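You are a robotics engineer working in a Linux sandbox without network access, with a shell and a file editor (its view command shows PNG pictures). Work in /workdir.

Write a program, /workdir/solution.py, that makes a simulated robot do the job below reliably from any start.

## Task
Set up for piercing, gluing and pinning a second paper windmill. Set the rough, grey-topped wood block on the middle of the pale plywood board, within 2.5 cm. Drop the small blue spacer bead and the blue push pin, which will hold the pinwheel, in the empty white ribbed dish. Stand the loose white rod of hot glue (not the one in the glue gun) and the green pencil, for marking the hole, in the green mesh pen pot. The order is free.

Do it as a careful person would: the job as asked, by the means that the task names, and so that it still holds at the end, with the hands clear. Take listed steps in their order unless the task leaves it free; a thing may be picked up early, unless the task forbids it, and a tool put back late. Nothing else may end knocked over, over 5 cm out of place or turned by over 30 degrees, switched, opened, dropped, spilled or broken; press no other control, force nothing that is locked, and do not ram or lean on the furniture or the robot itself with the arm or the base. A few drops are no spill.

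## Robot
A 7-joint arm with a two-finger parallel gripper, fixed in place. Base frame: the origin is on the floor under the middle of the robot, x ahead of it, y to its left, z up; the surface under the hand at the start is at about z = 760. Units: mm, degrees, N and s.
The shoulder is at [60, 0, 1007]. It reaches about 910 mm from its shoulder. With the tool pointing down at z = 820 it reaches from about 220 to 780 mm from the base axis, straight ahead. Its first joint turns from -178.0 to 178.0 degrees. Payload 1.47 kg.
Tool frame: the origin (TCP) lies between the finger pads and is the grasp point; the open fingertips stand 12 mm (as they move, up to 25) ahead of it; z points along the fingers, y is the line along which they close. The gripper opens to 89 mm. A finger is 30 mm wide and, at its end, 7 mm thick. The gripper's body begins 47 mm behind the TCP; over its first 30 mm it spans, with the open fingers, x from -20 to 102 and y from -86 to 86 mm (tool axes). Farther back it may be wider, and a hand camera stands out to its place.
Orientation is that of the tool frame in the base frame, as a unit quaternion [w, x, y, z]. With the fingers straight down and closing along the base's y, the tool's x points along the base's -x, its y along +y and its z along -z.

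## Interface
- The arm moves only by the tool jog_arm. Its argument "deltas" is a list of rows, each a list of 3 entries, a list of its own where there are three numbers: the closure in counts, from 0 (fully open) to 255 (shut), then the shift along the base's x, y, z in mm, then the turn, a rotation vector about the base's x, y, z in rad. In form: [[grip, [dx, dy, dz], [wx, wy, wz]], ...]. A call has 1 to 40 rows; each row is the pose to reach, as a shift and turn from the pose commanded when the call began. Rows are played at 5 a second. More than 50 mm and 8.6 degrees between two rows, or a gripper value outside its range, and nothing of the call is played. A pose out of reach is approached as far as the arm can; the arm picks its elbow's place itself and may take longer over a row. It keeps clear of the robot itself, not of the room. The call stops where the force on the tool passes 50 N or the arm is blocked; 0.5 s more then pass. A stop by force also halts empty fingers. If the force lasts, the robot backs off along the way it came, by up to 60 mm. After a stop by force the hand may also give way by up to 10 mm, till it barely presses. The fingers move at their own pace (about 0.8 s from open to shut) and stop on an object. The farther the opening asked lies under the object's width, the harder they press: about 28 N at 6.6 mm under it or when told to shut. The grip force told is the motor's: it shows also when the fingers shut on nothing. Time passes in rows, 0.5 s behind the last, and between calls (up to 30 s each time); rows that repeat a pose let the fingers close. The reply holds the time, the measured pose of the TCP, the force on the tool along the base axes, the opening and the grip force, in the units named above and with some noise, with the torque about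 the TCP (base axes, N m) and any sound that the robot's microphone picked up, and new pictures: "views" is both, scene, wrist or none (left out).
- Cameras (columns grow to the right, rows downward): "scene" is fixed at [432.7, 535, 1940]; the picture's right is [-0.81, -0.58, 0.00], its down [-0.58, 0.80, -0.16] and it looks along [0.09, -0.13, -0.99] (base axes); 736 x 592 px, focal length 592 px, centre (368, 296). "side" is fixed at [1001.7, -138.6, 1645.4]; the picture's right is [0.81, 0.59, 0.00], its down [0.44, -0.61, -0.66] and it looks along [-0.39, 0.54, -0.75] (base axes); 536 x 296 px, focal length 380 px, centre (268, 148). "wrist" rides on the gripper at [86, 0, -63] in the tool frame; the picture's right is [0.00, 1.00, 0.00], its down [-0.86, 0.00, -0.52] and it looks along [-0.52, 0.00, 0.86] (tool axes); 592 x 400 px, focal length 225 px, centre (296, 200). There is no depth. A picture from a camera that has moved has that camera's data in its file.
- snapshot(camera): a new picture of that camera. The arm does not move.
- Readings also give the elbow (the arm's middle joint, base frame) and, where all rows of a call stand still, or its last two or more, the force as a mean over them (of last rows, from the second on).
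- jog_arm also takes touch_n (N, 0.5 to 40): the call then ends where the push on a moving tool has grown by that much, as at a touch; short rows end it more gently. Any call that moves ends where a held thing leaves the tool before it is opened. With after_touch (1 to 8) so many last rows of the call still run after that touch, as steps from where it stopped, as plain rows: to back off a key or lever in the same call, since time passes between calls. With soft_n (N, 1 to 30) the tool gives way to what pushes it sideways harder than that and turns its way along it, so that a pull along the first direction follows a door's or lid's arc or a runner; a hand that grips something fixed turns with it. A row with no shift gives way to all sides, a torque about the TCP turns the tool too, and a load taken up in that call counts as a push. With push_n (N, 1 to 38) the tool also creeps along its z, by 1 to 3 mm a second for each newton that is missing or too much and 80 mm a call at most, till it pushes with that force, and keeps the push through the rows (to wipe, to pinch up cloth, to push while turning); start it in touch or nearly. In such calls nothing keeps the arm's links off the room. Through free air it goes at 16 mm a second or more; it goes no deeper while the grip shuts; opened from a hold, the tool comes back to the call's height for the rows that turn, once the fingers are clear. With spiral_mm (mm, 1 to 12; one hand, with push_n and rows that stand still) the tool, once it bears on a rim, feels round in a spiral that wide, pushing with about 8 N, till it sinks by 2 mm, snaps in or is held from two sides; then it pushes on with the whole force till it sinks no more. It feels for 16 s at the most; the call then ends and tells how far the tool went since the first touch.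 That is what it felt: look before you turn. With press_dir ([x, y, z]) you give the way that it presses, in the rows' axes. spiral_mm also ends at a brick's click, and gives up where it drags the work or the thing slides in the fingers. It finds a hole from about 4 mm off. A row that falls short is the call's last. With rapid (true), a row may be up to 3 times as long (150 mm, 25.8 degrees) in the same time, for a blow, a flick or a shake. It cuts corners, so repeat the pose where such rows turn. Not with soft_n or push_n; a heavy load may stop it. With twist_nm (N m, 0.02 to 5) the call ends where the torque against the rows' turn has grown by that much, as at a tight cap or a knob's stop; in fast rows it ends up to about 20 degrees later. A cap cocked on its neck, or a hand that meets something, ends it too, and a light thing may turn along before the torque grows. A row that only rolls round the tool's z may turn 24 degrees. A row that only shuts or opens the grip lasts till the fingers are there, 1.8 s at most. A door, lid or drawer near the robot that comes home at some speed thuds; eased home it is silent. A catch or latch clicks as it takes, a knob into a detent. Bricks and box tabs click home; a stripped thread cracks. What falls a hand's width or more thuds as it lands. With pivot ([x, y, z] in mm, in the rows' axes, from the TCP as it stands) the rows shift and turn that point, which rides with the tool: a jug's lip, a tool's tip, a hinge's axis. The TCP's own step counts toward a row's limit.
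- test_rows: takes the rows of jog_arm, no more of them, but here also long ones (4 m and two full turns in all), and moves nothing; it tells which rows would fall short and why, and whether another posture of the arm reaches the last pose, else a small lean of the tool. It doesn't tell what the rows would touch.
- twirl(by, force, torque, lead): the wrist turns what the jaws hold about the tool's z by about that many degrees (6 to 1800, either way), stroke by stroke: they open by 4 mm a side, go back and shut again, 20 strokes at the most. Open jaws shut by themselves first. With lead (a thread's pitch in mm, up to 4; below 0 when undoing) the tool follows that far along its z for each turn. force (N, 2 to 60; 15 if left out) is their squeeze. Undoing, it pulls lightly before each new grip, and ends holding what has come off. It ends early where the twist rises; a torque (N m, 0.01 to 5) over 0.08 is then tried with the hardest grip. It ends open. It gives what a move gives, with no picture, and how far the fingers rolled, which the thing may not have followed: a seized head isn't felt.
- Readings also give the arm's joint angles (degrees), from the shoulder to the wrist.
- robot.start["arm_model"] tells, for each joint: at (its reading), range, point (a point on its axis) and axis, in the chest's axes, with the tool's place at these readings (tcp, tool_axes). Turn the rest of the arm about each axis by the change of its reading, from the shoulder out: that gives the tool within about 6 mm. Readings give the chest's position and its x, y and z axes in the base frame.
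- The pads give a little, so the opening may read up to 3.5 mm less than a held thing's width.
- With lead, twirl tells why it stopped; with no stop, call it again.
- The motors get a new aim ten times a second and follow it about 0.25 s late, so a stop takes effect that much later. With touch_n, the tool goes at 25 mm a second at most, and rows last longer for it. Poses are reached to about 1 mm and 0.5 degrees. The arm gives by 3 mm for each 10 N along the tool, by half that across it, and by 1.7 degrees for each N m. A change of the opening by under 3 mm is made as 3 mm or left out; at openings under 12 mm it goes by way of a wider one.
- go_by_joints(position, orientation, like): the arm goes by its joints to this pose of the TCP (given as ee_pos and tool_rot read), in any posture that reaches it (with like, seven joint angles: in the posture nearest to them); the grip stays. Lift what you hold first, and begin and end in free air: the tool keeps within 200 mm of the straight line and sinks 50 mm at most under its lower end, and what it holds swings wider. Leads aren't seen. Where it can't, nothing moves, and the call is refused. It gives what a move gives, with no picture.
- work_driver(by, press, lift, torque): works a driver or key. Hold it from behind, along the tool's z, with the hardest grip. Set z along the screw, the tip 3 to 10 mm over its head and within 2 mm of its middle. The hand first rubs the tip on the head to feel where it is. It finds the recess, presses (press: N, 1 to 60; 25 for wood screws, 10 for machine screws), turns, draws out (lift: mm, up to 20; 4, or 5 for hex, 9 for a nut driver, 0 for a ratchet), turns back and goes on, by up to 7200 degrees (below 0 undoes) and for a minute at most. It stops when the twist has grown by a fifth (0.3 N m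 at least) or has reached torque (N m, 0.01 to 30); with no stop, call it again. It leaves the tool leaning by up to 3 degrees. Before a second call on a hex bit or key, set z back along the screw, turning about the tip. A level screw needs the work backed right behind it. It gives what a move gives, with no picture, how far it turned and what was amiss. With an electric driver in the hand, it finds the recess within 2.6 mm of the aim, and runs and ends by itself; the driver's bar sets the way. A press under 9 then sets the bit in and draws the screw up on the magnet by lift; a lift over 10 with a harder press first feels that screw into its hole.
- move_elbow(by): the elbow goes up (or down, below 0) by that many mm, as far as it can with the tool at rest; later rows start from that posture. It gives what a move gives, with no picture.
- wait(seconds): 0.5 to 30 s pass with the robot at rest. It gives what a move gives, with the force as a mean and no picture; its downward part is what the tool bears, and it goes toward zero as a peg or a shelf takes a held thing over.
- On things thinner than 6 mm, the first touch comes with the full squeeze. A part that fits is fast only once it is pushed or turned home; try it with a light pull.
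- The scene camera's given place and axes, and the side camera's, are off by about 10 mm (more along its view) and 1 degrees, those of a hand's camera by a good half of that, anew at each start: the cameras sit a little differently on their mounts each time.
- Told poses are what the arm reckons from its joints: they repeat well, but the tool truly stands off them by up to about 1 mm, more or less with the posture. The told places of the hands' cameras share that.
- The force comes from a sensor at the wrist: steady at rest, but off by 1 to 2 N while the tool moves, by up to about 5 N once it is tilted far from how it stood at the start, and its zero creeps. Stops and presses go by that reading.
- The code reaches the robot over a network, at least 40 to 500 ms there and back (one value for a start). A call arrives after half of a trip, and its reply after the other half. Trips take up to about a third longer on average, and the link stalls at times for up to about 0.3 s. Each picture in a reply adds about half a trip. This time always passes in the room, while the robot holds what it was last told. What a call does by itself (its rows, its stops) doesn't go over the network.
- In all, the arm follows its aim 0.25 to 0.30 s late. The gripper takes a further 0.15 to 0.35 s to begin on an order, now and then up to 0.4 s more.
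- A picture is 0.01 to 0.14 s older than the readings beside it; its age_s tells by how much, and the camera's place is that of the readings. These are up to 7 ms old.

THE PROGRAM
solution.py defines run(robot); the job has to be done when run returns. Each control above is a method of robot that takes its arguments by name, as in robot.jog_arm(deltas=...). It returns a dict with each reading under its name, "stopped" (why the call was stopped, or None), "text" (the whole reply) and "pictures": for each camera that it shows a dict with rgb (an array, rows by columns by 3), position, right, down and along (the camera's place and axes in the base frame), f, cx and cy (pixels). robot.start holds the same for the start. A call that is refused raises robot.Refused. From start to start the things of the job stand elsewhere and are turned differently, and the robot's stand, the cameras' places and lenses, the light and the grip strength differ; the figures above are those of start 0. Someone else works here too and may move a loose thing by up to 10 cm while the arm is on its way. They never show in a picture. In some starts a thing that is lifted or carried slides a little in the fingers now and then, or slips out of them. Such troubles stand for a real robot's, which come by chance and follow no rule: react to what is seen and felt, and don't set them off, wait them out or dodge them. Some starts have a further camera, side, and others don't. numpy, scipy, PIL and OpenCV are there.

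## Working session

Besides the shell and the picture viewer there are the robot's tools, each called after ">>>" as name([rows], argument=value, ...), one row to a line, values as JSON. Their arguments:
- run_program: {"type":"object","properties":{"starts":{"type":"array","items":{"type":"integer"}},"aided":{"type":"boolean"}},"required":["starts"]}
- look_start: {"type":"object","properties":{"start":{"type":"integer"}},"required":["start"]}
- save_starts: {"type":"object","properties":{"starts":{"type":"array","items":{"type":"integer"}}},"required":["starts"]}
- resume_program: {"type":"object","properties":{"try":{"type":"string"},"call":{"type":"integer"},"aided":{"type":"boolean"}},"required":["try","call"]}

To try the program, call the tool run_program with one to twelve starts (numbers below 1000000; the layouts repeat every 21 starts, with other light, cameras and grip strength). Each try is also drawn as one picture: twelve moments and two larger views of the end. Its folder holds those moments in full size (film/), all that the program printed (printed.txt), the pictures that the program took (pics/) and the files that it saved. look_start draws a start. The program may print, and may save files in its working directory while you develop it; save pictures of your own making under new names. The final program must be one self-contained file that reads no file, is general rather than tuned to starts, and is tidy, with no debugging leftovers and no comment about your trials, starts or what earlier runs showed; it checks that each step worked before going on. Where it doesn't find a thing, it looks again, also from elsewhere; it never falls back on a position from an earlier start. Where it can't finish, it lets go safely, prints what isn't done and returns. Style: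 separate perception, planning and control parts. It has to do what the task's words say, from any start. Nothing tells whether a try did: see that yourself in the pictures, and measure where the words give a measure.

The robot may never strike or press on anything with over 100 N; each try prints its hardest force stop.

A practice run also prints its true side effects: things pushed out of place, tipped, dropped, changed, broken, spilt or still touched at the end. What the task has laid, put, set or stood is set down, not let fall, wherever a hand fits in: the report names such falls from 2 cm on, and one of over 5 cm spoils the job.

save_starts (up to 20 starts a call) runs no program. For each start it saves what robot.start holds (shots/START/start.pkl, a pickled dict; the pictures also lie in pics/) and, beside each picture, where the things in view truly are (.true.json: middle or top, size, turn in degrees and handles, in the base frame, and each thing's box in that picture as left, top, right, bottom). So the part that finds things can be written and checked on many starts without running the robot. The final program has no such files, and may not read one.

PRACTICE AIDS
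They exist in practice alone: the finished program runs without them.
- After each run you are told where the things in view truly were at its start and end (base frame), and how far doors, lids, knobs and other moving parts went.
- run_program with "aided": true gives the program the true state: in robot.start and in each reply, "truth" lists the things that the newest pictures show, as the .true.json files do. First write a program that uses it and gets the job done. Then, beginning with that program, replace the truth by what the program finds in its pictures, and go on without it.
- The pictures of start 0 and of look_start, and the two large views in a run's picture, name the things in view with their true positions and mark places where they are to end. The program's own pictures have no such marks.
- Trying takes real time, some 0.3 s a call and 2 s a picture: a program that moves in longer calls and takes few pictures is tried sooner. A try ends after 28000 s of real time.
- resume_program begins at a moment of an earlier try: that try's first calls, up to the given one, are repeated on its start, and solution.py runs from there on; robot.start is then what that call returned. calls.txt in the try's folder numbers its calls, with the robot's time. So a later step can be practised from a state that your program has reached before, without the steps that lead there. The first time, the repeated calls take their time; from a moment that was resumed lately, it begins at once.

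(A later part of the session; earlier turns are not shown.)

```bash
cd /workdir && cat src/c_plan.py
```

```text
# ======================================================================================
# Planning
# ======================================================================================

class Arm:
    """Kinematics of the arm, for many postures at once."""

    LEVER = 300.0  # mm that count as much as one radian
    ELBOW_MIN = np.radians(31.0)  # the elbow is straight at about 23 degrees

    def __init__(self, start):
        model, chest = start["arm_model"], np.array(start["chest position"])
        self.zero = np.radians(model["at"])
        self.points = np.array(model["point"]) + chest
        self.axes = np.array(model["axis"]) / np.linalg.norm(model["axis"], axis=1)[:, None]
        self.tcp = np.array(model["tcp"]) + chest
        self.tool = Rotation.from_matrix(np.array(model["tool_axes"]).T).as_matrix()
        self.shoulder = self.points[0]
        self.low, self.high = (np.radians(model["range"]) + np.radians([8, -8])).T
        self.low[3] = self.ELBOW_MIN

    def bearing(self, xy):
        return np.arctan2(xy[1] - self.shoulder[1], xy[0] - self.shoulder[0])

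    def forward(self, q):
        """Tool places and axes, and the joints' places and axes, for the rows of q."""
        R, t = np.tile(np.eye(3), (len(q), 1, 1)), np.zeros((len(q), 3))
        places, axes = [], []
        for point, axis, angle in zip(self.points, self.axes, (q - self.zero).T):
            places.append(R @ point + t)
            axes.append(R @ axis)
            R = R @ Rotation.from_rotvec(np.outer(angle, axis)).as_matrix()
            t = places[-1] - R @ point
        return R @ self.tcp + t, R @ self.tool, np.stack(places, 1), np.stack(axes, 1)

    def inverse(self, p, R, q, rounds=45):
        """Postures near q, with the elbow up, for the poses; and which of them get there."""
        for _ in range(rounds):
            at, turned, places, axes = self.forward(q)
            miss = np.hstack([p - at, self.LEVER * Rotation.from_matrix(
                R @ turned.transpose(0, 2, 1)).as_rotvec()])
            J = np.concatenate([np.cross(axes, at[:, None] - places), self.LEVER * axes], 2)
            back = J @ np.linalg.inv(J.transpose(0, 2, 1) @ J + 60.0 * np.eye(6))
            pull = -0.15 * q * np.eye(7)[2]
            step = pull + np.einsum("nij,nj->ni", back, miss - np.einsum("nij,ni->nj", J, pull))
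            step *= np.minimum(1.0, 0.3 / (np.abs(step).max(1, keepdims=True) + 1e-9))
            q = np.clip(q + step, self.low, self.high)
        return q, np.linalg.norm(miss, axis=1) < 1.0

    def strain(self, q):
        """A cost that grows near the joints' ends and in awkward postures."""
        room = np.degrees(np.minimum(q - self.low, self.high - q))
        angle = np.degrees(q)
        return ((np.clip(1 - room / 25, 0, 1) ** 2).sum(1) * 2 + np.abs(angle[:, 2]) / 60
                + np.clip(10 - angle[:, 5], 0, None) / 60 + np.abs(angle[:, 4]) / 300
                + np.abs(angle[:, 6]) / 500)

    def solve(self, poses):
        """Gives each pose its easiest posture; returns the strains, infinite if out of reach."""
        p, R = np.array([x.p for x in poses]), np.array([x.R for x in poses])
        least = np.full(len(poses), np.inf)
        for roll in (0.0, -1.2, 1.2):
            q = np.tile([0.0, 0.4, 0.0, 1.6, roll, 0.9, 0.0], (len(poses), 1))
            q[:, 0] = self.bearing((p - 200 * R[:, :, 2]).T)
            off = self.forward(q)[1].transpose(0, 2, 1) @ R
            q[:, 6] = np.arctan2(off[:, 1, 0] - off[:, 0, 1], off[:, 0, 0] + off[:, 1, 1])
            q, reached = self.inverse(p, R, np.clip(q, self.low, self.high))
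            strain = np.where(reached, self.strain(q), np.inf)
            for k in np.flatnonzero(strain < least):
                least[k], poses[k].q = strain[k], q[k]
        return least

    def follow(self, poses, seeds):
        """As solve, but in postures next to the seeds."""
        q, reached = self.inverse(np.array([x.p for x in poses]), np.array([x.R for x in poses]),
                                  np.array(seeds), 25)
        for pose, angles in zip(poses, q):
            pose.q = angles
        return np.where(reached, self.strain(q), np.inf)


BODY = np.vstack([box_points(*box, 12.0) for box in (
    ((-20, 20), (-52, 52), (-77, -47)),
    ((-38, 38), (-54, 54), (-150, -77)),
    ((68, 103), (-18, 18), (-92, -46)),  # the camera
    ((38, 75), (-6, 6), (-125, -85)),  # its bracket
    ((-82, -30), (-23, 23), (-125, -68)))])  # the box opposite
WRIST_RADIUS = 56.0


@lru_cache(maxsize=32)
def hand_points(gap):
    boxes = finger_boxes(gap)
    return np.vstack([BODY] + [box_points(*box, 4.5 if box[2][1] > -5 else 9.0) for box in boxes])


def outside_distance(*excess):
    """Signed distance from a shape, given by how far a point exceeds each of its bounds."""
    excess = np.array(excess)
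    return np.linalg.norm(np.maximum(excess, 0), axis=0) + np.minimum(excess.max(0), 0)


def segment_distance(points, a, b):
    along = np.clip((points - a) @ (b - a) / ((b - a) @ (b - a)), 0, 1)
    return np.linalg.norm(points - a - along[..., None] * (b - a), axis=-1)


def thing_distance(thing, points):
    length, width, _ = SIZE[thing.name]
    offset, above = points[:, :2] - thing.xy, points[:, 2] - thing.top
    if thing.name in HOLLOW:
        inner, floor = HOLLOW[thing.name]
        radius = np.hypot(*offset.T)
        wall = outside_distance(np.maximum(radius - width / 2, inner - radius), above)
        return np.minimum(wall, outside_distance(radius - width / 2, points[:, 2] - thing.base - floor))
    along, across = np.abs(offset @ turn_about_z(thing.yaw)[:2, :2]).T
    return outside_distance(along - length / 2, across - width / 2, above)


class Room:
    """What the hand has to stay clear of: all but the thing that it handles."""

    FAR = 60.0

    def __init__(self, world, handled=None):
        self.things = [thing for name, thing in world.things.items() if name != handled]
        self.standing = [ends for name, ends in world.standing.items() if name != handled]
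        self.table = world.table

    def distance(self, points):
        least = np.minimum(self.table.distance(points), self.FAR + WRIST_RADIUS)
        middle = points[:, :2].mean(0)
        spread = np.linalg.norm(points[:, :2] - middle, axis=1).max()
        for thing in self.things:
            if np.linalg.norm(thing.xy - middle) < spread + SIZE[thing.name][0] / 2 + self.FAR:
                least = np.minimum(least, thing_distance(thing, points))
        for foot, head in self.standing:
            least = np.minimum(least, segment_distance(points, foot, head) - 4.0)
        return least

    def clearance(self, poses, shape):
        """The least room between a shape (tool frame) at the poses and anything on the table."""
        points = np.vstack([pose.to_base(shape) for pose in poses])
        ceiling = max([TABLE_Z + 60] + [t.top for t in self.things] + [h[2] for _, h in self.standing])
        points = points[points[:, 2] < ceiling + self.FAR]
        return min(self.distance(points).min(), self.FAR) if len(points) else self.FAR

    def wrist_clearance(self, arm, q):
        """The same for the arm's last links, which also have to miss the table."""
        p, R, places, _ = arm.forward(np.array(q))
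        balls = np.vstack([places[:, 5], places[:, 6], p - 190 * R[:, :, 2],
                           0.75 * places[:, 5] + 0.25 * places[:, 3]])
        return np.minimum(self.distance(balls), balls[:, 2] - TABLE_Z).min() - WRIST_RADIUS


def crowding(clearance, wanted):
    """A cost that is nil from the wanted clearance on, and prohibitive at none."""
    return np.inf if clearance < 1.0 else 8.0 * max(0.0, 1 - clearance / wanted) ** 2


@dataclass
class Move:
    """A straight way in from a hover pose to the pose where the fingers shut or open."""
    pose: Pose
    hover: Pose
    gap: float
    cost: float
    tilt: float = 0.0
    load: np.ndarray = field(default_factory=lambda: np.zeros((0, 3)))  # the thing, in tool axes

    def following(self, before, after):
        """The same move, for a thing that has shifted and turned a little."""
        turn = turn_about_z(wrap(after.yaw - before.yaw, np.pi) if after.name in ("block", *STICKS) else 0.0)
        pose, hover = (Pose(turn @ (x.p - before.middle) + after.middle, turn @ x.R, x.q)
                       for x in (self.pose, self.hover))
        return replace(self, pose=pose, hover=hover)

    def part_way(self, share):
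        return self.pose.shifted((self.hover.p - self.pose.p) * share)

    def sweep(self):
        return [self.part_way(share) for share in (0, 0.1, 0.25, 0.5, 0.75, 1)]


def by_cost(moves):
    """The possible ones among the moves, cheapest first."""
    return sorted((move for move in moves if move.cost < np.inf), key=lambda move: move.cost)


def table_grasp(thing, point, azimuth, tilt, pad_x, gap, cost):
    """The fingertips' lowest corner level with the thing's foot, their edge at pad_x over the point."""
    R = tool_axes(azimuth, tilt)
    p = np.append(point, 0.0) - R @ [pad_x, 0.0, tip_reach(gap)]
    p[2] = thing.base + PAD_HALF_WIDTH * abs(np.sin(tilt)) + tip_reach(gap) * np.cos(tilt)
    back = UP - R[:, 2]
    hover = Pose(p + 95.0 * back / np.linalg.norm(back), R)
    return Move(Pose(p, R), hover, gap, cost, tilt)


def trinket_grasps(thing):
    """Across the pin's head; any way round on the bead. Upright wherever the arm allows."""
    manners = ((0, 0, 0), (0, -7, 0.8), (0, 7, 0.8), (10, -7, 1), (20, -9, 2), (32, -11, 3.5),
               (0, -12, 5), (0, 12, 5))  # tilt, place on the pads, cost
    for turn, (tilt, pad_x, cost), gap in product(np.radians(range(0, 360, 15)), manners, (30.0, 21.0)):
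        cost += 6 * abs(np.sin(turn)) * ramp(thing.slender, 1.3, 1.6) + (30 - gap) / 9
        move = table_grasp(thing, thing.xy, thing.yaw + turn, np.radians(tilt), pad_x, gap, cost)
        move.load = move.pose.to_tool([thing.middle])
        yield move


def stick_grasps(thing):
    """Best near the upper end to be, with the fingers leaning toward the foot to be.

    Fingers that come askew turn the stick their way as they close."""
    spots = {"rod": ((90, 0), (84, 0.5), (77, 1.5), (60, 4), (35, 5), (12, 5)),  # way from the foot, cost
             "pencil": ((122, 0), (135, 0.4), (150, 1.2), (110, 1), (95, 2.5), (55, 5), (22, 5))}
    manners = ((26.0, 0), (18.0, 0), (36.0, 28), (36.0, -28), (46.0, 48), (46.0, -48))  # opening, skew
    half = SIZE[thing.name][0] / 2
    for flip, tilt, (from_foot, cost), (gap, skew) in product(
            (0, np.pi), (30, 22, 38, 14, 45, 0), spots[thing.name], manners):
        point = thing.xy + heading(thing.yaw + flip)[:2] * (half - from_foot)
        azimuth = thing.yaw + flip + np.radians(skew)
        cost += abs(tilt - 30) / 10 + abs(26 - gap) / 8 + (skew / 12) ** 2
        move = table_grasp(thing, point, azimuth, np.radians(tilt), -PAD_HALF_WIDTH if tilt else 0.0, gap, cost)
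        spine = np.outer(np.linspace(from_foot, from_foot - 2 * half, 30), heading(azimuth))
        move.load = move.pose.to_tool(np.append(point, thing.middle[2]) + spine)
        yield move


def block_grasps(thing):
    """Across its width, near its middle; leaning or askew only where nothing else reaches."""
    length, width, height = SIZE["block"]
    faces = box_points((-length / 2, length / 2), (-width / 2, width / 2), (-height / 2, height / 2), 12)
    manners = ((76.0, 0, 0), (60.0, 0, 0), (80.0, 14, 0), (80.0, -14, 0), (88.0, 0, 24), (88.0, 0, -24),
               *product([88.0], (12, -12), (16, -16)))  # opening, lean to the side, skew
    for flip, tilt, shift, (gap, lean, skew) in product(
            (0, np.pi), (0, 10, 20, 30, 38, -10), (0, -15, 15, -30), manners):
        azimuth = thing.yaw + flip + np.radians(skew)
        upright = tool_axes(azimuth, np.radians(tilt))
        R = Rotation.from_rotvec(heading(azimuth) * np.radians(lean)).as_matrix() @ upright
        grip = heading(azimuth) * shift + UP * 14.0 - upright[:, 2] * 6.0
        p = thing.middle + grip + (heading(thing.yaw + flip) - heading(azimuth)) * shift
        back = UP - R[:, 2]
        cost = abs(tilt) / 10 + abs(shift) / 12 + abs(76 - gap) / 14 + abs(lean) / 2 + abs(skew) / 2.5
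        yield Move(Pose(p, R), Pose(p + 105.0 * back / np.linalg.norm(back), R), gap, cost, np.radians(tilt),
                   (faces @ turn_about_z(azimuth).T - grip) @ upright)


def grasps(thing):
    if thing.name in TRINKETS:
        return list(trinket_grasps(thing))
    return list(stick_grasps(thing) if thing.name in STICKS else block_grasps(thing))


def dish_releases(dish, grasp, world):
    """The fingertips a little over the dish's floor, beside what already lies there."""
    floor = dish.base + HOLLOW["dish"][1]
    for turn, tilt, height, aside in product(range(0, 360, 20), (0, 10, 20, 30), (9, 16, 25), (9, -9, 0)):
        R = tool_axes(np.radians(turn), np.radians(tilt))
        tips = np.append(dish.xy, floor + height) + heading(np.radians(turn)) * aside
        p = tips - R @ [grasp.load[0, 0], 0, tip_reach(12.0)]
        apart = min([np.linalg.norm(tips[:2] - spot.xy) for spot in world.in_dish], default=9.0 + abs(aside))
        swing = np.linalg.norm(turn_between(grasp.pose.R, R))
        cost = tilt / 12 + (height - 9) / 8 + 0.5 * swing + max(18.0 - apart, 0) / 5
        yield Move(Pose(p, R), Pose(p + UP * (52.0 - height), R), 18.0, cost, np.radians(tilt), grasp.load)


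def board_releases(board, grasp, world):
    """The block level on the board's middle, and along it where the arm allows."""
    for turn in range(0, 360, 15):
        R = tool_axes(board.yaw + np.radians(turn), grasp.tilt)
        block = grasp.load @ R.T
        p = np.append(board.xy, board.top) - np.append(block[:, :2].mean(0), block[:, 2].min())
        swing = np.linalg.norm(turn_between(grasp.pose.R, R))
        cost = 0.8 * abs(np.sin(np.radians(turn))) + 0.1 * swing
        yield Move(Pose(p, R), Pose(p + UP * 35.0, R), 68.0, cost, grasp.tilt, grasp.load)


def pot_releases(pot, grasp, world):
    """The stick's foot on the pot's floor, its head leaning to the wall beyond the fingers.

    A short stick stays put when it is steep. A long one would slide to the far wall, so it is
    set there at once, and so that it passes the stick that already stands in the pot."""
    inner, floor = HOLLOW["pot"]
    foot, head = grasp.load[0], grasp.load[-1]
    slant = np.arctan2((foot - head)[2], (foot - head)[0])
    depth = SIZE["pot"][2] - floor
    long = np.linalg.norm(head - foot) > 1.3 * depth
    backs, heights = ((-26, -18, -9), (0,)) if long else ((-9, 0, -20), (0, 7, 14))  # of the foot
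    sides = (0, -7, 7, -12, 12) if world.standing else (0,)
    for turn, back, out, side, height in product(range(0, 360, 20), backs, (25, 20, 13), sides, heights):
        way = heading(np.radians(turn))
        tilt = np.pi / 2 - slant - np.arctan2(out - back, depth)
        R = tool_axes(np.radians(turn) + np.pi, -tilt)
        p = np.append(pot.xy, pot.base + floor + height) + way * back + np.cross(UP, way) * side - R @ foot
        if np.hypot(max(out, -back), side) > inner - 8 or p[2] < pot.top - 10:
            continue
        cost = (25 - out) / 10 + abs(back - backs[0]) / 10 + abs(side) / 15 + height / 4 + np.degrees(tilt) / 40
        passing = Pose(p, R).to_base(grasp.load)[:, None] + np.outer(np.arange(0, depth, 6), UP)
        for ends in world.standing.values():
            cost += max(0.0, 13.0 - segment_distance(passing, *ends).min()) / 2
        yield Move(Pose(p, R), Pose(p + UP * (SIZE["pot"][2] + 18.0 - height), R), 15.0, cost, tilt, grasp.load)


def table_releases(grasp, world):
    """Back on the table, where the thing has room all round and is easy to take again."""
    room = Room(world)
    for turn, way, distance in product(np.radians(range(-90, 91, 45)), np.radians(range(0, 360, 45)), (10, 70, 130)):
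        pose = Pose(grasp.pose.p + heading(way) * distance, turn_about_z(turn) @ grasp.pose.R)
        if world.table.margin(pose.to_base(grasp.load)).min() > 20.0:
            cost = distance / 100 + 0.6 * abs(turn) + crowding(room.clearance([pose], grasp.load), Room.FAR)
            cost += 3 * ramp(np.linalg.norm(pose.p[:2] - world.shoulder[:2]), 600, 750)
            yield Move(pose, pose.shifted(UP * 35.0), grasp.gap, cost, grasp.tilt, grasp.load)


RELEASES = {"dish": dish_releases, "board": board_releases, "pot": pot_releases}


class Planner:
    """Picks among the moves, and finds the ways between them."""

    REGRASP = 25.0  # the cost of having to lay a thing down and take it anew

    def __init__(self, arm, world):
        self.arm, self.world = arm, world

    def reachable(self, moves):
        """Those of the moves that the arm can make, with its strain in their costs."""
        strain = self.arm.solve([m.pose for m in moves])
        moves = by_cost(replace(m, cost=m.cost + s) for m, s in zip(moves, strain))
        strain = self.arm.follow([m.hover for m in moves], [m.pose.q for m in moves]) if moves else []
        return by_cost(replace(m, cost=m.cost + s / 2) for m, s in zip(moves, strain))

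    def tightness(self, move, room, wanted, carried):
        """The cost of how near a move comes to other things."""
        sweep = move.sweep()
        cost = crowding(room.clearance(sweep, hand_points(move.gap)), wanted)
        cost += crowding(room.wrist_clearance(self.arm, [move.pose.q, move.hover.q]), 25.0)
        if cost < np.inf and carried:
            cost += crowding(room.clearance([pose.shifted(UP * 12.0) for pose in sweep], move.load) + 2.0, 12.0) / 2
        elif cost < np.inf:
            cost += crowding(room.clearance([move.pose.shifted(UP * 12.0)], move.load) + 2.0, 5.0)
        return cost

    def ranked(self, moves, room, wanted, carried=False):
        """Yields the moves that the arm reaches and that stay clear, cheapest first."""
        clear, reached, untried = [], [], by_cost(moves)
        while clear or reached or untried:
            cheapest = min((queue for queue in (clear, reached, untried) if queue), key=lambda queue: queue[0].cost)
            if cheapest is untried:
                reached, untried = by_cost(reached + self.reachable(untried[:200])), untried[200:]
            elif cheapest is reached:
                move = reached.pop(0)
                cost = move.cost + self.tightness(move, room, wanted, carried)
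                clear = by_cost(clear + [replace(move, cost=cost)])
            else:
                yield clear.pop(0)

    @staticmethod
    def bias(moves, near, avoid):
        """Favours the moves that are like the one near, and shuns those like the ones to avoid."""
        for move in moves:
            if near:
                move.cost += 1.5 * np.linalg.norm(turn_between(near.pose.R, move.pose.R))
            move.cost += 2.0 * sum(np.linalg.norm(turn_between(m.pose.R, move.pose.R)) < 0.5 for m in avoid)
        return moves

    def release(self, name, grasp, near=None, avoid=()):
        """The best way to let go of a held thing at its goal, or None."""
        goal = self.world.things[GOAL[name]]
        moves = self.bias(list(RELEASES[goal.name](goal, grasp, self.world)), near, avoid)
        return next(self.ranked(moves, Room(self.world, name), 7.0, carried=True), None)

    def lay_down(self, grasp):
        """The best way to be rid of a held thing short of its goal."""
        move = next(self.ranked(table_releases(grasp, self.world), Room(self.world), 12.0), None)
        if move is None:
            raise Trouble("no free place on the table")
        return move

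    def grasp(self, name, near=None, avoid=()):
        """The best grasp, counting how well the thing can be delivered from it; or None."""
        moves = self.bias(grasps(self.world.things[name]), near, avoid)
        best, releases = None, {}
        for move in self.ranked(moves, Room(self.world, name), 12.0):
            easiest = min((release.cost for release in releases.values() if release), default=1.0)
            if best and move.cost + easiest - 1.0 > best.cost:
                break
            hold = 0 if name in TRINKETS else (round(move.tilt, 2), *np.round(move.load.mean(0) / 4))
            if hold not in releases:
                releases[hold] = self.release(name, move)
            cost = move.cost + (releases[hold].cost if releases[hold] else self.REGRASP)
            if not best or cost < best.cost:
                best = replace(move, cost=cost)
        return best

    def within_reach(self, poses, seeds):
        """Draws the poses toward the shoulder as far as the arm needs."""
        for _ in range(12):
            short = np.isinf(self.arm.follow(poses, seeds))
            if not short.any():
                return True
            for pose in (pose for pose, out in zip(poses, short) if out):
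                pose.p = pose.p - 18.0 * heading(self.arm.bearing(pose.p))
        return False

    def route(self, start, goal, gap, load=()):
        """Short hops from start to goal, as low as what stands on the table allows."""
        room = Room(self.world)
        shape = np.vstack([hand_points(gap), np.reshape(load, (-1, 3))])
        wanted = min(18.0, room.clearance([start, goal], shape) - 4.0)
        floor = min(pose.to_base(shape)[:, 2].min() for pose in (start, goal)) - 12.0
        hops = int(np.ceil(max(np.abs(goal.q - start.q).max() / 0.75,
                               np.linalg.norm(goal.p - start.p) / 220.0, 1)))
        for margin, rise in product((wanted, min(wanted, wanted / 2)), (0, 25, 50, 80, 110, 150, 200, 260)):
            shares = np.linspace(0, 1, hops + 1)[slice(None) if rise else slice(1, -1)]
            seeds = start.q + np.outer(shares, goal.q - start.q)
            level = min(start.p[2], goal.p[2]) + rise
            path = [Pose(start.p + s * (goal.p - start.p), R)
                    for s, R in zip(shares, self.arm.forward(seeds)[1] if len(seeds) else ())]
            for pose in path:
                pose.p[2] = max(pose.p[2], level)
            if path and not self.within_reach(path, seeds):
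                continue
            path = [start] + path + [goal]
            q = np.vstack([np.linspace(a.q, b.q, 9) for a, b in zip(path, path[1:])])
            passed = [Pose(p, R) for p, R in zip(*self.arm.forward(q)[:2])]
            if (min(pose.to_base(shape)[:, 2].min() for pose in passed) > min(floor, TABLE_Z + 40)
                    and room.clearance(passed, shape) > margin and room.wrist_clearance(self.arm, q) > 0):
                return [b for a, b in zip(path, path[1:]) if b is goal or np.abs(b.q - a.q).max() > 0.02]
        raise Trouble("no clear way there")

    def outlook(self, xy, height):
        """A pose from which the camera looks down on a point from about that height."""
        bearing = self.arm.bearing(xy)
        poses, costs = [], []
        for turn, pitch, nearer in product((0, -0.5, 0.5, -1.2, 1.2), (0, 0.2, -0.2, -0.4), (0, 50, 110)):
            R = tool_axes(bearing + turn, CAMERA_PITCH + pitch)
            camera = np.append(xy, TABLE_Z + height) - heading(bearing) * nearer
            poses.append(Pose(camera - R @ CAMERA_PLACE, R))
            costs.append(abs(turn) + 3 * abs(pitch) + nearer / 40)
        costs = np.array(costs) + self.arm.solve(poses)
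        room, shape = Room(self.world), hand_points(FULL_GAP)
        for k in np.argsort(costs):
            if costs[k] < np.inf and room.clearance([poses[k]], shape) > 20:
                return poses[k]
        raise Trouble("no place to look from")
```

```bash
cd /workdir && sed -n 190,265p src/b_see.py
```

```text
    turn = np.exp(1j * guesses[:, 2:])
    at = (points[:, 0] + 1j * points[:, 1]) * turn + guesses[:, :1] + 1j * guesses[:, 1:2]
    out = (normals[:, 0] + 1j * normals[:, 1]) * turn
    facing = ((complex(*view.camera.p[:2]) - at) * out.conj()).real > 0
    z = thing.base + np.where(facing, facing_z, points[:, 2])
    if thing.name == "dish":
        at = at - out * facing * DISH_TAPER
    inside, outside = (view.sample(layer, np.stack([w.real, w.imag, z], -1))
                       for w in (at - out * np.minimum(reach, depth), at + out * reach))
    return inside - outside


def fit_outline(view, layer, thing, least_seen=0.4):
    """Settles a thing's outline on the picture; the score is NaN where too little of it shows."""
    best = np.append(thing.xy, thing.yaw)
    pixel = np.linalg.norm(view.camera.p - thing.middle) / view.f
    lever = SIZE[thing.name][0] / 2
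    for step, count in ((3.0, 4), (1.2, 2), (0.5, 2), (0.2, 2)):
        offsets = np.arange(-count, count + 1) * step
        moves = grid(offsets, offsets, [0.0] if thing.name in HOLLOW else offsets)
        guesses = best + moves / (1, 1, lever)
        contrast = sum(edge_contrast(view, layer, thing, guesses, max(step, pixel) * k) for k in (0.8, 1.8)) / 2
        best = guesses[np.argmax(mean_seen(contrast) - 1e-4 * np.linalg.norm(moves, axis=1))]
    contrast = edge_contrast(view, layer, thing, best[None], 1.5 + 1.5 * pixel)[0]
    seen = np.mean(~np.isnan(contrast))
    score = float(mean_seen(contrast))
    if thing.name in STICKS:
        ends = 0.2 + mean_seen(contrast[32:]) if np.isfinite(contrast[32:]).any() else 1.0
        score = min(score, *mean_seen(contrast[:32].reshape(2, 16)), ends)
    return replace(thing, xy=best[:2], yaw=best[2], score=score if seen >= least_seen else np.nan, seen=seen)


def proposals(view, layer, name, allowed, count=4):
    """The places where a thing's flat shape matches the picture best."""
    length, width, height = SIZE[name]
    length, cell = PAINTED.get(name, length), 2.5 if name in STICKS else 4.0
    xs, ys = (np.arange(-600, 600, cell) + c for c in view.camera.p[:2])
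    plan = view.from_above(layer, xs, ys, TABLE_Z + (4.0 if name == "pot" or name in STICKS else height))
    in_picture = ndimage.binary_fill_holes(~np.isnan(plan))
    open_to = allowed(grid(xs, ys)).reshape(plan.shape) & in_picture
    if not open_to.any():
        return []
    pad = int((np.hypot(length, width) / 2 + 10) / cell)
    rows, columns = (slice(max(k.min() - pad, 0), k.max() + pad) for k in np.nonzero(open_to))
    xs, ys, plan, open_to = xs[rows], ys[columns], np.nan_to_num(plan[rows, columns]), open_to[rows, columns]
    span = np.arange(-pad, pad + 1) * cell
    yaws = [0.0] if name in HOLLOW else np.radians(np.arange(0, 180, 4 if name in STICKS else 10))
    replies = []
    for yaw in yaws:
        u, v = np.abs(grid(span, span) @ turn_about_z(yaw)[:2, :2]).T
        edge = np.hypot(u, v) - width / 2 if name in HOLLOW else np.maximum(u - length / 2, v - width / 2)
        body, rim = edge < 0, (edge > 1) & (edge < 9)
        kernel = (body / body.sum() - rim / rim.sum()).reshape(len(span), -1)
        replies.append(cv2.filter2D(plan, -1, kernel.astype(np.float32), borderType=cv2.BORDER_CONSTANT))
    reply = np.where(open_to, np.max(replies, 0), 0)
    peaks = np.argwhere((reply == ndimage.maximum_filter(reply, int(50 / cell))) & (reply > 0.12))
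    return [Thing(name, np.array([xs[i], ys[j]]), yaws[np.argmax([r[i, j] for r in replies])])
            for i, j in sorted(peaks, key=lambda ij: -reply[tuple(ij)])[:count]]


def locate(views, name, allowed, behind, last=None):
    """The outline that matches best over all the views, or None; its last place is tried too."""
    layers = [view.layer(COLOUR[name], behind) for view in views]
    fits = [fit_outline(view, layer, guess) for view, layer in zip(views, layers)
            for guess in proposals(view, layer, name, allowed) + ([replace(last, base=TABLE_Z)] if last else [])]
    rivals = []
    for fit in sorted((f for f in fits if f.score > 0.2), key=lambda f: -f.score * f.seen):
        if len(rivals) < 4 and all(np.linalg.norm(fit.xy - other.xy) > 20.0 for other in rivals):
            rivals.append(fit)
    rivals = [agree(views, layers, rival) for rival in rivals]
    best = max(rivals, key=lambda thing: thing.score, default=None)
    return best if best and best.score > SURE[name] else None


def agree(views, layers, thing):
    """The thing as the nearest good view has it, scored by all the views that show it."""
```

```bash
cd /workdir && cat src/d_control.py src/e_job.py; cat dev/build.sh; ls dev; cat dev/brief.sh; cat dev/case5.py
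```

```text
# ======================================================================================
# Control
# ======================================================================================

class Hand:
    """Moves the tool and keeps track of what it was told and what it feels."""

    def __init__(self, robot):
        self.robot = robot
        self.reading = robot.start
        self.aim = self.pose
        self.closure = 0
        self.holding = None  # the opening at which the fingers closed on a thing

    @property
    def pose(self):
        w, x, y, z = self.reading["tool_rot"]
        return Pose(np.array(self.reading["ee_pos"], float), Rotation.from_quat([x, y, z, w]).as_matrix(),
                    np.radians(self.reading["joint angles"]))

    @property
    def gap(self):
        return self.reading["finger_gap"]

    def note(self, reading, goal):
        """Takes a reply in; tells whether the tool got to its goal."""
        self.reading = reading
        pose = self.pose
        arrived = (not reading["stopped"] and np.linalg.norm(pose.p - goal.p) < 3.0
                   and np.linalg.norm(turn_between(pose.R, goal.R)) < 0.03)
        self.aim = goal if arrived else pose
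        return arrived

    def check_load(self):
        """Trouble if the fingers have closed on where the held thing was."""
        if self.holding is None:
            return
        if self.reading["stopped"]:
            self.note(self.robot.wait(seconds=0.5), self.aim)
        if self.gap < 0.4 * self.holding:
            self.holding = None
            raise Trouble("it slipped out of the fingers")

    def jog(self, goal, step, **options):
        """A straight move in rows of that length; tells whether it got there."""
        shift, turn = goal.p - self.aim.p, turn_between(self.aim.R, goal.R)
        if np.linalg.norm(shift) < 0.2 and np.linalg.norm(turn) < 0.002:
            return True
        count = int(np.clip(np.ceil(max(np.linalg.norm(shift) / step, np.linalg.norm(turn) / 0.12)), 1, 40))
        rows = [[self.closure, (shift * s).tolist(), (turn * s).tolist()]
                for s in np.arange(1, count + 1) / count]
        try:
            arrived = self.note(self.robot.jog_arm(deltas=rows, **options), goal)
        except self.robot.Refused:
            return False
        self.check_load()
        return arrived

    def line(self, goal, step=25.0):
        """A straight move through free air."""
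        if not self.jog(goal, step) and np.linalg.norm(self.pose.p - goal.p) > 6.0:
            raise Trouble("the arm did not get there")

    def feel(self, goal, step, force=3.0):
        """Moves toward the goal until something is touched; tells whether it was."""
        self.jog(goal, step, touch_n=force)
        return np.linalg.norm(self.aim.p - goal.p) > 0.3

    def advance(self, goal):
        """A careful move near things, where nothing should be touched."""
        if self.feel(goal, 5.0, 4.0) and np.linalg.norm(self.pose.p - goal.p) > 3.0:
            raise Trouble("the hand met something")

    def retreat(self, back, up):
        """Draws the fingers out along themselves, then rises."""
        self.jog(self.aim.shifted(-self.aim.R[:, 2] * back), 10.0)
        self.jog(self.aim.shifted(UP * up), 25.0)

    def hop(self, goal):
        """A short move by the joints, which also sets the arm's posture."""
        x, y, z, w = Rotation.from_matrix(goal.R).as_quat()
        try:
            reading = self.robot.go_by_joints(position=goal.p.tolist(), orientation=[w, x, y, z],
                                              like=np.degrees(goal.q).tolist())
        except self.robot.Refused:
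            self.line(goal)
            return
        arrived = self.note(reading, goal)
        self.check_load()
        if not arrived and np.linalg.norm(self.pose.p - goal.p) > 8.0:
            raise Trouble("the arm was stopped on its way")

    def set_gap(self, gap):
        closure = int(round(255 * (1 - np.clip(gap / FULL_GAP, 0, 1))))
        self.holding = None
        if closure != self.closure:
            self.closure = closure
            self.note(self.robot.jog_arm(deltas=[[closure, [0, 0, 0], [0, 0, 0]]] * 2), self.aim)

    def grip(self, least, most):
        """Shuts the fingers on something of a width in that range."""
        self.set_gap(0.0)
        if not least < self.gap < most:
            raise Trouble(f"the fingers missed it and closed to {self.gap:.0f} mm")
        self.holding = self.gap

    def picture(self):
        return self.robot.snapshot(camera="wrist")["pictures"]["wrist"]


# ======================================================================================
# The job
# ======================================================================================

class Job:
    """Leads through the steps, and through their repeats where one fails."""

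    ATTEMPTS = 6  # for each thing
    SHIFT = 7.0  # a plan is only corrected if its target is found this near, else made anew
    SWEEPS = ((450.0, 470.0), (620.0, 380.0), (400.0, 330.0))  # the camera's distance and height
    LOOK_HEIGHT = {"dish": 230.0, "board": 300.0, "pot": 330.0}

    def __init__(self, robot):
        self.hand, self.arm = Hand(robot), Arm(robot.start)
        self.world = World(self.arm.shoulder, Table([View(robot.start["pictures"]["scene"])]))
        self.planner = Planner(self.arm, self.world)
        self.sector = self.world.sector()
        self.mount = None  # the hand camera's error
        self.stale = True  # whether things may lie elsewhere than the world has them
        self.grasp = None  # the move by which the held thing was taken
        self.attempts = dict.fromkeys(GOAL, 0)

    # ---- looking ----

    def look(self, load=()):
        view = View(self.hand.picture(), self.hand.pose, self.hand.gap)
        if self.mount is not None:
            view.remount(self.mount)
            view.hide_hand(load)
        return view

    def travel(self, goal, load=()):
        for pose in self.planner.route(self.hand.pose, goal, self.hand.gap, load):
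            self.hand.hop(pose)

    def sweep(self, distance, height):
        """Pictures from above along the table, starting at the nearer end."""
        first, last = self.sector
        count = max(3, round((last - first) / 0.55))
        bearings = first + (last - first) * (np.arange(count) + 0.5) / count
        if wrap(self.arm.bearing(self.hand.pose.p) - bearings.mean()) > 0:
            bearings = bearings[::-1]
        views = []
        for bearing in bearings:
            self.travel(self.planner.outlook(self.arm.shoulder[:2] + heading(bearing)[:2] * distance, height))
            views.append(self.look())
        return views

    def calibrate(self, views):
        """Finds the camera's error from pictures of the open fingers and one of the shut."""
        self.hand.set_gap(0.0)
        shut = self.look()
        self.hand.set_gap(FULL_GAP)
        self.mount = mount_error(views + [shut])
        for view in views:
            view.hide_hand()

    def survey(self, wanted):
        """Looks the table over, from more places until the wanted things are found."""
        self.hand.set_gap(FULL_GAP)
        views = []
        for distance, height in self.SWEEPS:
            views += self.sweep(distance, height)
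            if self.mount is None:
                self.calibrate(views)
            self.world.survey(views)
            self.stale = False
            if all(name in self.world.things for name in wanted):
                return

    def inspect(self, goal):
        """Looks at a goal from above and updates what is done there."""
        self.travel(self.planner.outlook(self.world.find(goal).xy, self.LOOK_HEIGHT[goal]))
        self.hand.set_gap(FULL_GAP)
        self.world.inspect(self.look(), goal)

    # ---- steps ----

    def hover(self, plan, target, load=()):
        """Goes to the start of a move, and plans anew until its target is seen where expected."""
        move = None
        for _ in range(3):
            before, move = self.world.find(target), plan(move)
            if move is None:
                raise Trouble(f"no way to get at the {target}")
            if not len(load):
                self.hand.set_gap(move.gap)
            self.travel(move.hover, load)
            view = self.look(load)
            if len(load) and (target == "board" or not self.world.in_view(view, target)):
                return move  # the load is felt into place, and seen there afterwards
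            after = self.world.refresh(view, target)
            if np.linalg.norm(after.xy - before.xy) < self.SHIFT:
                return move.following(before, after)
        raise Trouble(f"the {target} does not keep its place")

    def close_in(self, name, move):
        """Brings the fingers to just over a thing, and aims them again from there."""
        share = 0.38 if name == "block" else 0.17
        self.hand.line(move.hover, 10.0)
        self.hand.advance(move.part_way(share))
        before, after = self.world.find(name), self.world.refresh(self.look(), name)
        if np.linalg.norm(after.xy - before.xy) > self.SHIFT:
            raise Trouble(f"the {name} has moved")
        move = move.following(before, after)
        self.hand.advance(move.part_way(share))
        return move

    def pick(self, name, failed):
        """Takes a thing up; flat ones with the fingertips just off the table."""
        hand = self.hand
        move = self.close_in(name, self.hover(lambda near: self.planner.grasp(name, near, failed), name))
        failed.append(move)
        if name == "block":
            hand.advance(move.pose)
        else:
            hand.advance(move.pose.shifted(UP * 4.0))
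            touched = hand.feel(move.pose.shifted(-UP * 2.0), 1.0)
            hand.line(Pose(hand.aim.p + UP * 0.4, move.pose.R) if touched else move.pose)
        hand.grip(*GRIP[name])
        failed.pop()
        self.grasp = replace(move, pose=Pose(hand.aim.p, hand.aim.R, hand.pose.q))
        del self.world.things[name]
        hand.line(hand.aim.shifted(UP * (42.0 if name == "block" else 25.0)), 8.0)

    def lower(self, name, move):
        """Feels the held thing down into its place; tells whether it got there."""
        hand = self.hand
        hand.line(move.hover, 10.0)
        if name in TRINKETS:
            return not hand.feel(move.pose, 5.0, 3.0)
        early, late = (16.0, 5.0) if name == "block" else (14.0, 8.0)
        if hand.feel(move.pose.shifted(UP * early), 5.0, 3.0):
            return False
        touched = hand.feel(move.pose.shifted(-UP * late), 1.0, 2.0)
        if name == "block" and not touched:
            raise Trouble("the board is not under the block")
        return True

    def place(self, name):
        """Lets the held thing go at its goal; comes from another side where it meets something."""
        hand, grasp, failed = self.hand, self.grasp, []
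        for _ in range(3):
            move = self.hover(lambda near: self.planner.release(name, grasp, near, failed), GOAL[name], grasp.load)
            if self.lower(name, move):
                break
            hand.line(move.hover, 10.0)
            failed.append(move)
        else:
            raise Trouble(f"something is in the way of the {name}")
        hand.set_gap(max(move.gap, hand.gap + 7.0))
        self.world.expect(name, hand.pose.to_base(grasp.load), hand.pose.R[:, 0])
        hand.retreat(45.0, 70.0 if name == "pencil" else 30.0)

    def lay_down(self):
        """Sets the held thing on the table near where it was taken from."""
        hand, move = self.hand, self.planner.lay_down(self.grasp)
        hand.line(hand.aim.shifted(UP * 20.0), 10.0)
        self.travel(move.hover, move.load)
        if not hand.feel(move.pose.shifted(UP * 8.0), 4.0):
            hand.feel(move.pose.shifted(-UP * 12.0), 1.0)

    def let_go(self):
        """Frees the hand and brings it clear, whatever state a step has left it in."""
        hand = self.hand
        try:
            if hand.holding:
                self.lay_down()
        except Trouble:
            if hand.holding:
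                hand.holding = None
                hand.feel(hand.aim.shifted(UP * (TABLE_Z - hand.aim.p[2])), 8.0)
        if hand.closure == 255:
            hand.set_gap(max(hand.gap, 8.0) + 10.0)
        hand.retreat(30.0, max(0.0, TABLE_Z + 170.0 - hand.pose.p[2]))
        self.stale = True

    def attempt(self, name, failed):
        """One go at bringing a thing to its goal."""
        goal, world = GOAL[name], self.world
        if self.stale or name not in world.things or goal not in world.things:
            self.survey([goal] if name in world.standing else [name, goal])
        if name not in world.things or (name == "block" and world.things[name].base > TABLE_Z):
            self.inspect(goal)
            if name in world.done:
                return
        self.pick(name, failed)
        self.place(name)
        self.inspect(goal)
        if name not in world.done:
            raise Trouble(f"it is not seen at its place ({goal})")

    def settle(self, name):
        """Tries again where a step fails, as long as attempts are left."""
        failed = []
        while name not in self.world.done and self.attempts[name] < self.ATTEMPTS:
            self.attempts[name] += 1
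            try:
                self.attempt(name, failed)
            except Trouble as trouble:
                print(f"{name}: {trouble}")
                self.let_go()

    def review(self):
        """Checks that what was done still holds."""
        for goal in self.LOOK_HEIGHT:
            try:
                if any(GOAL[name] == goal for name in self.world.done):
                    self.inspect(goal)
            except Trouble as trouble:
                print(f"{goal}: {trouble}")
                self.let_go()

    def run(self):
        """Returns the things that are not at their goals."""
        while True:
            for name in GOAL:
                self.settle(name)
            self.review()
            left = [name for name in GOAL if name not in self.world.done]
            if all(self.attempts[name] >= self.ATTEMPTS for name in left):
                return left
            self.stale = True


def run(robot):
    left = Job(robot).run()
    for name in left:
        print(f"Not done: the {name} was not seen at its place ({GOAL[name]}).")
    if not left:
        print("Done: block on the board, bead and pin in the dish, rod and pencil in the pot.")
#!/bin/sh
cd /workdir; python3 - "$1" <<'PY'
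import sys
parts=[open('src/'+f).read().strip('\n') for f in ('a_head.py','b_see.py','c_plan.py','d_control.py','e_job.py')]
s='\n\n\n'.join(parts)+'\n'
if sys.argv[1]=='debug': s+=open('dev/debug_tail.py').read()
if sys.argv[1]=='faults': s+=open('dev/debug_tail.py').read().replace("_FAULTS = ''",'_FAULTS = '+repr(open('dev/faults.py').read()))
open('solution.py','w').write(s); compile(s,'s','exec')
PY
aided_job.py
brief.sh
build.sh
cal.pkl
cam.py
case1.py
case2.py
case3.py
case4.py
case5.py
colstat.py
debug_tail.py
drop.py
evaldet.py
evalworld.py
faults.py
faults_plan.txt
fing.py
fing2.py
hard.txt
kin.py
lib.py
mont.py
perturb.py
showlog.py
summ.py
truecal.py
#!/bin/sh
# one line per try: troubles, weakest scores, rod lean
for d in /workdir/runs/$1_start*; do python3 - $d <<'P'
import sys,re
t=open(sys.argv[1]+'/dbg.txt').read()
low={}
for l in t.splitlines():
    if 'survey' in l or 'refresh' in l:
        for n,s in re.findall(r'(\w+):(\d\.\d\d)/',l):
            k=n+('S' if 'survey' in l else ''); low[k]=min(low.get(k,9),float(s))
lim=dict(potS=.5,dishS=.7,blockS=.6,boardS=.7,rodS=.8,pencilS=.65,beadS=.18,pinS=.18,pot=.4,dish=.55,block=.5,board=.7,rod=.75,pencil=.6,bead=.2,pin=.2)
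rods=re.findall(r"\('rod', \S+ \S+ \S+, \d+, (\d+)\)",t)
print(sys.argv[1].split('/')[-1],'rod',rods[:1]+rods[-1:],{k:v for k,v in low.items() if v<lim[k]},'surveys',t.count('survey#'),'lowF',t.count('lowered False'),
  [re.sub(r'\s+',' ',l[7:])[:75] for l in t.splitlines() if 'MOVED' in l and ' rod ' not in l or ('STOP' in l and 'changed by' not in l)],'maxcost',max(map(float,re.findall(r'cost (\d+\.\d)',t))))
P
done
import sys; sys.path.insert(0,'dev')
from lib import *
def cen(e,n):
    for t in e['truth']:
        if NAMES.get(t['name'])==n and np.hypot(t['centre'][0]-60,t['centre'][1])<900: return np.array(t['centre'],float),t.get('tilt')
    return None,None
for f in sorted(glob.glob('runs/01[14]*/log.pkl')):
    L=pickle.load(open(f,'rb'))
    hp=[k for k,e in enumerate(L) if 'place hover pencil' in e['tag']]
    if not hp or hp[-1]+1>=len(L): continue
    e=L[hp[-1]]; a=L[hp[-1]+1]; pot,_=cen(a,'pot'); r0,t0=cen(e,'rod'); r1,t1=cen(a,'rod'); p0,_=cen(e,'pencil'); p1,_=cen(a,'pencil')
    if r0 is None or p1 is None: continue
    R=rpose(e['reading']).R; way=np.arctan2(-R[1,0],-R[0,0]); rw=np.arctan2(*(r0-pot)[1::-1]); side=(rpose(e['reading']).p-pot)@heading(way+np.pi/2)
    pw=np.arctan2(*(p1-pot)[1::-1])
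    print(f[5:-8],'rod',t0,'->',t1,'pencil way rel rod',round(np.degrees(wrap(way-rw))),'side',round(side),'ends rel rod',round(np.degrees(wrap(pw-rw))),'off',round(np.linalg.norm((p1-pot)[:2])))
```

```bash
cd /workdir && cat dev/lib.py dev/perturb.py dev/debug_tail.py; ls runs | tail -30
```

```text
import pickle,glob,sys,time,types
src=''.join(open('/workdir/src/'+f).read() for f in ('a_head.py','b_see.py','c_plan.py'))
exec(compile(src,'all','exec'))
NAMES={'rough wood block':'block','plywood base board':'board','paint dish':'dish','pen pot':'pot','hot glue refill':'rod','pencil':'pencil','spacer bead':'bead','push pin':'pin'}
def rpose(r):
    w,x,y,z=r['tool_rot']; return Pose(np.array(r['ee_pos'],float),Rotation.from_quat([x,y,z,w]).as_matrix())
def truths(e):
    T={}
    for t in e['truth']:
        n=NAMES.get(t['name'])
        if not n or np.hypot(t['centre'][0]-60,t['centre'][1])>900: continue
        base=t['foot_top_z'][0]; flat=t['foot_top_z'][1]-base<SIZE[n][2]+6
        if flat and base<771: T[n]=Thing(n,np.array(t['centre'][:2]),np.radians(t['yaw']+(90 if n in('rod','pin') else 0)),760. if base<763 else base)
    return T
def rawview(e):
    return View(e['pic'],rpose(e['reading']),e['reading']['finger_gap'])
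def mkview(e,err=None):
    v=rawview(e)
    if err is not None: v.remount(err)
    if e['cam']=='wrist': v.hide_hand()
    return v
def shot(s):
    import json
    st=pickle.load(open(f'/workdir/shots/{s}/start.pkl','rb')); out={}
    for cam in st['pictures']:
        j=json.load(open(glob.glob(f'/workdir/shots/{s}/pics/*{cam}.true.json')[0])); j=j if isinstance(j,list) else j.get('things',j)
        out[cam]=dict(tag='start',cam=cam,pic=st['pictures'][cam],reading=st,truth=j)
    return out
# how often the planner finds no way, for true layouts with one thing moved by up to 10 cm
from lib import *
from multiprocessing import Pool
class Flat:
    def distance(s,p): return np.full(len(p),999.)
def layout(s):
    T={}
    for k in (s,s+21):
        if k<40:
            for e in shot(k).values(): T.update(truths(e))
    return T
def job(a):
    s,seed=a; rng=np.random.default_rng(seed); st=shot(s)['wrist']['reading']; arm=Arm(st); T=layout(s); out=[]
    b=0 if s==8 else np.pi/4; edge=min(t.xy@heading(b)[:2] for t in T.values())-10
    w=World(arm.shoulder,Flat()); pl=Planner(arm,w)
    for n in GOAL:
        if n not in T: continue
        for k in range(200):
            w.things=dict(T); m=n if rng.random()<0.7 else GOAL[n]
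            t=replace(T[m],xy=T[m].xy+heading(rng.uniform(0,7))[:2]*rng.uniform(40,100),yaw=T[m].yaw+rng.uniform(-.4,.4))
            L,W,_=SIZE[m]; P=hull_points(t) if m in HOLLOW else t.to_base(box_points((-L/2,L/2),(-W/2,W/2),(0,1),5))
            if t.xy@heading(b)[:2]>edge and all(thing_distance(o,P).min()>10 for q,o in T.items() if q!=m): break
        w.things[m]=t
        if n in STICKS: 
            w.things['block']=replace(T['board'],name='block',base=769.)
            for q in TRINKETS: w.things.pop(q,None)
        g=pl.grasp(n)
        raw=next(pl.ranked(grasps(w.things[n]),Room(w,n),12.),None) if g is None else None
        out.append((s,seed,n,m,None if g is None else round(float(g.cost),1),round(np.linalg.norm(w.things[n].xy-[60,0])),round(np.linalg.norm(w.things[GOAL[n]].xy-[60,0])),raw and round(float(raw.cost),1),round(np.degrees(wrap(w.things[n].yaw-arm.bearing(w.things[n].xy),np.pi)))))
    return out
if __name__=='__main__':
    R=sum(Pool(2).map(job,[(s,s+100*k) for s in range(21) for k in range(int(sys.argv[1]))],1),[])
    for n in GOAL:
        r=[x for x in R if x[2]==n]; c=[x[4] for x in r if x[4] is not None]
        print(n,len(r),np.percentile(c,[50,90,100]),'none:',[x for x in r if x[4] is None],'high:',[x for x in r if x[4] and x[4]>12])


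# ---- debug wrapper (development only) ----
import pickle, time, sys, traceback, builtins
_NAMES={'rough wood block':'block','plywood base board':'board','paint dish':'dish','pen pot':'pot','hot glue refill':'rod','pencil':'pencil','spacer bead':'bead','push pin':'pin'}
_plain_run = run
_FAULTS = ''
def run(robot):
    F=open('dbg.txt','w',buffering=1); log=[]; S=dict(job=None,truth={},held=None)
    def dbg(*a): F.write('%6.1f '%S['job'].hand.reading['clock']+' '.join(map(str,a))+'\n')
    def pr(*a): builtins.print(*a); dbg('PRINT',*a)
    globals()['print']=pr
    def r1(x): return np.round(x,1).tolist()
    def picture(self):
        r=robot.snapshot(camera='wrist'); tag=' '.join(f.name for f in traceback.extract_stack()[:-2] if f.name in('sweep','calibrate','inspect','pick','place','hover','review'))+' '+str(S.get('name'))
        log.append(dict(tag=tag,cam='wrist',pic=r['pictures']['wrist'],reading={k:v for k,v in self.reading.items() if k not in('pictures','truth')},truth=r.get('truth',[]),mount=S['job'].mount,world=pickle.dumps({k:{n:(vars(t) if hasattr(t,'xy') else t) for n,t in getattr(S['job'].world,k).items()} for k in('things','standing')})))
        for t in r.get('truth',[]):
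            n=_NAMES.get(t['name'])
            if not n or np.hypot(t['centre'][0]-60,t['centre'][1])>900: continue
            old=S['truth'].get(n)
            if old and n!=S['held'] and np.linalg.norm(np.array(t['centre'])-old['centre'])>3: dbg('  MOVED',n,old['centre'],t['centre'],'tilt',t.get('tilt'))
            S['truth'][n]=t
            if n==S['held'] and self.holding: dbg('  inhand',n,r1(self.pose.to_tool(t['centre'])-S['job'].grasp.load.mean(0)),'tilt',t.get('tilt'),'gap',self.gap)
        return r['pictures']['wrist']
    Hand.picture=picture
    def wrap_(cls,fn,after):
        old=getattr(cls,fn)
        def new(self,*a,**k):
            t=time.process_time(); r=old(self,*a,**k); after(self,a,r,time.process_time()-t); return r
        setattr(cls,fn,new)
    def err(n,t):
        T=S['truth'].get(n); return f"{n}:{t.score:.2f}/{t.seen:.1f}"+(f"/{np.linalg.norm(t.xy-T['centre'][:2]):.0f}" if T else '')
    def mv(m): return None if m is None else f"{r1(m.pose.p)} az {np.degrees(np.arctan2(m.pose.R[1,0],m.pose.R[0,0])):.0f} tilt {np.degrees(m.tilt):.0f} gap {m.gap} cost {m.cost:.1f}"
    wrap_(World,'survey',lambda w,a,r,t:dbg('survey#%d'%(len(log)-1),len(a[0]),*[err(n,x) for n,x in w.things.items()],'%.0fs'%t))
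    wrap_(World,'refresh',lambda w,a,r,t:dbg('  refresh#%d'%(len(log)-1),err(a[1],r)))
    def insp(w,a,r,t):
        dbg('inspect#%d'%(len(log)-1),a[1],sorted(w.done),[(round(s.area),round(float(s.slender),1)) for s in w.in_dish] if a[1]=='dish' else '',
            [(n,r1((f+h)/2-S['truth'][n]['centre']) if n in S['truth'] else '', round(np.degrees(np.arccos((h-f)[2]/np.linalg.norm(h-f)))),S['truth'].get(n,{}).get('tilt')) for n,(f,h) in w.standing.items()] if a[1]=='pot' else '',
            r1(np.array(S['truth']['block']['centre'])-S['truth']['board']['centre']) if a[1]=='board' and 'block' in S['truth'] else '')
        S['held']=None
    wrap_(World,'inspect',insp)
    wrap_(Planner,'grasp',lambda p,a,r,t:(S.update(name=a[0]),dbg('GRASP',a[0],mv(r),'%.1fs'%t)))
    wrap_(Job,'hover',lambda j,a,r,t:dbg('  hover',a[1],mv(r)))
    wrap_(Job,'pick',lambda j,a,r,t:(S.update(held=a[0]),dbg('  picked gap',j.hand.gap,'z',r1(j.grasp.pose.p[2]))))
    wrap_(Job,'lower',lambda j,a,r,t:dbg('  lowered',r,r1(j.hand.pose.p-a[1].pose.p),j.hand.reading['ft_force'],'gap',j.hand.gap))
    wrap_(Job,'let_go',lambda j,a,r,t:S.update(held=None))
    wrap_(Hand,'note',lambda h,a,r,t:dbg('  STOP',a[0]['stopped'][:70],r1(h.pose.p)) if a[0]['stopped'] and 'touch' not in a[0]['stopped'] else None)
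    exec(_FAULTS,{**globals(),'S':S,'dbg':dbg,'robot':robot})
    init=Job.__init__
    def new_init(self,robot): init(self,robot); S['job']=self
    Job.__init__=new_init
    try: _plain_run(robot)
    except Exception: pr(traceback.format_exc())
    pickle.dump(log,open('log.pkl','wb'))
011_start2
011_start21
011_start23
011_start3
011_start6
011_start8
012_start25
012_start26
012_start27
012_start28
012_start29
012_start30
013_start30
013_start31
013_start32
013_start33
013_start34
013_start35
014_start36
014_start37
014_start38
014_start39
014_start40
014_start41
014_start42
014_start43
014_start44
014_start45
014_start46
014_start47
```

```bash
cd /workdir && python3 dev/case5.py; nproc
```

```text
011_start13 rod 21 -> 21 pencil way rel rod -60 side -2 ends rel rod -62 off 16
011_start2 rod 22 -> 22 pencil way rel rod -10 side 2 ends rel rod -20 off 16
011_start21 rod 22 -> 22 pencil way rel rod -26 side -7 ends rel rod -33 off 16
011_start23 rod 19 -> 19 pencil way rel rod -91 side 1 ends rel rod -89 off 16
011_start3 rod 23 -> 23 pencil way rel rod -26 side -1 ends rel rod -33 off 15
011_start6 rod 21 -> 21 pencil way rel rod -58 side 1 ends rel rod -63 off 16
011_start8 rod 42 -> 42 pencil way rel rod 59 side 7 ends rel rod 68 off 17
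014_start36 rod 26 -> 37 pencil way rel rod 6 side -1 ends rel rod 21 off 16
014_start37 rod 25 -> 25 pencil way rel rod -5 side 8 ends rel rod 18 off 17
014_start38 rod 25 -> 25 pencil way rel rod 0 side -8 ends rel rod -28 off 17
014_start39 rod 25 -> 25 pencil way rel rod -55 side -7 ends rel rod -48 off 16
014_start40 rod 27 -> 27 pencil way rel rod 112 side 8 ends rel rod 124 off 16
014_start41 rod 24 -> 35 pencil way rel rod 1 side 1 ends rel rod -2 off 15
014_start42 rod 26 -> 26 pencil way rel rod -25 side 0 ends rel rod -32 off 16
014_start43 rod 22 -> 22 pencil way rel rod -103 side -6 ends rel rod -115 off 30
014_start44 rod 26 -> 26 pencil way rel rod 10 side 6 ends rel rod 31 off 16
014_start45 rod 25 -> 25 pencil way rel rod -5 side -6 ends rel rod -25 off 16
014_start46 rod 26 -> 26 pencil way rel rod -10 side 13 ends rel rod 24 off 20
014_start47 rod 26 -> 26 pencil way rel rod -8 side -9 ends rel rod -21 off 17
2
```

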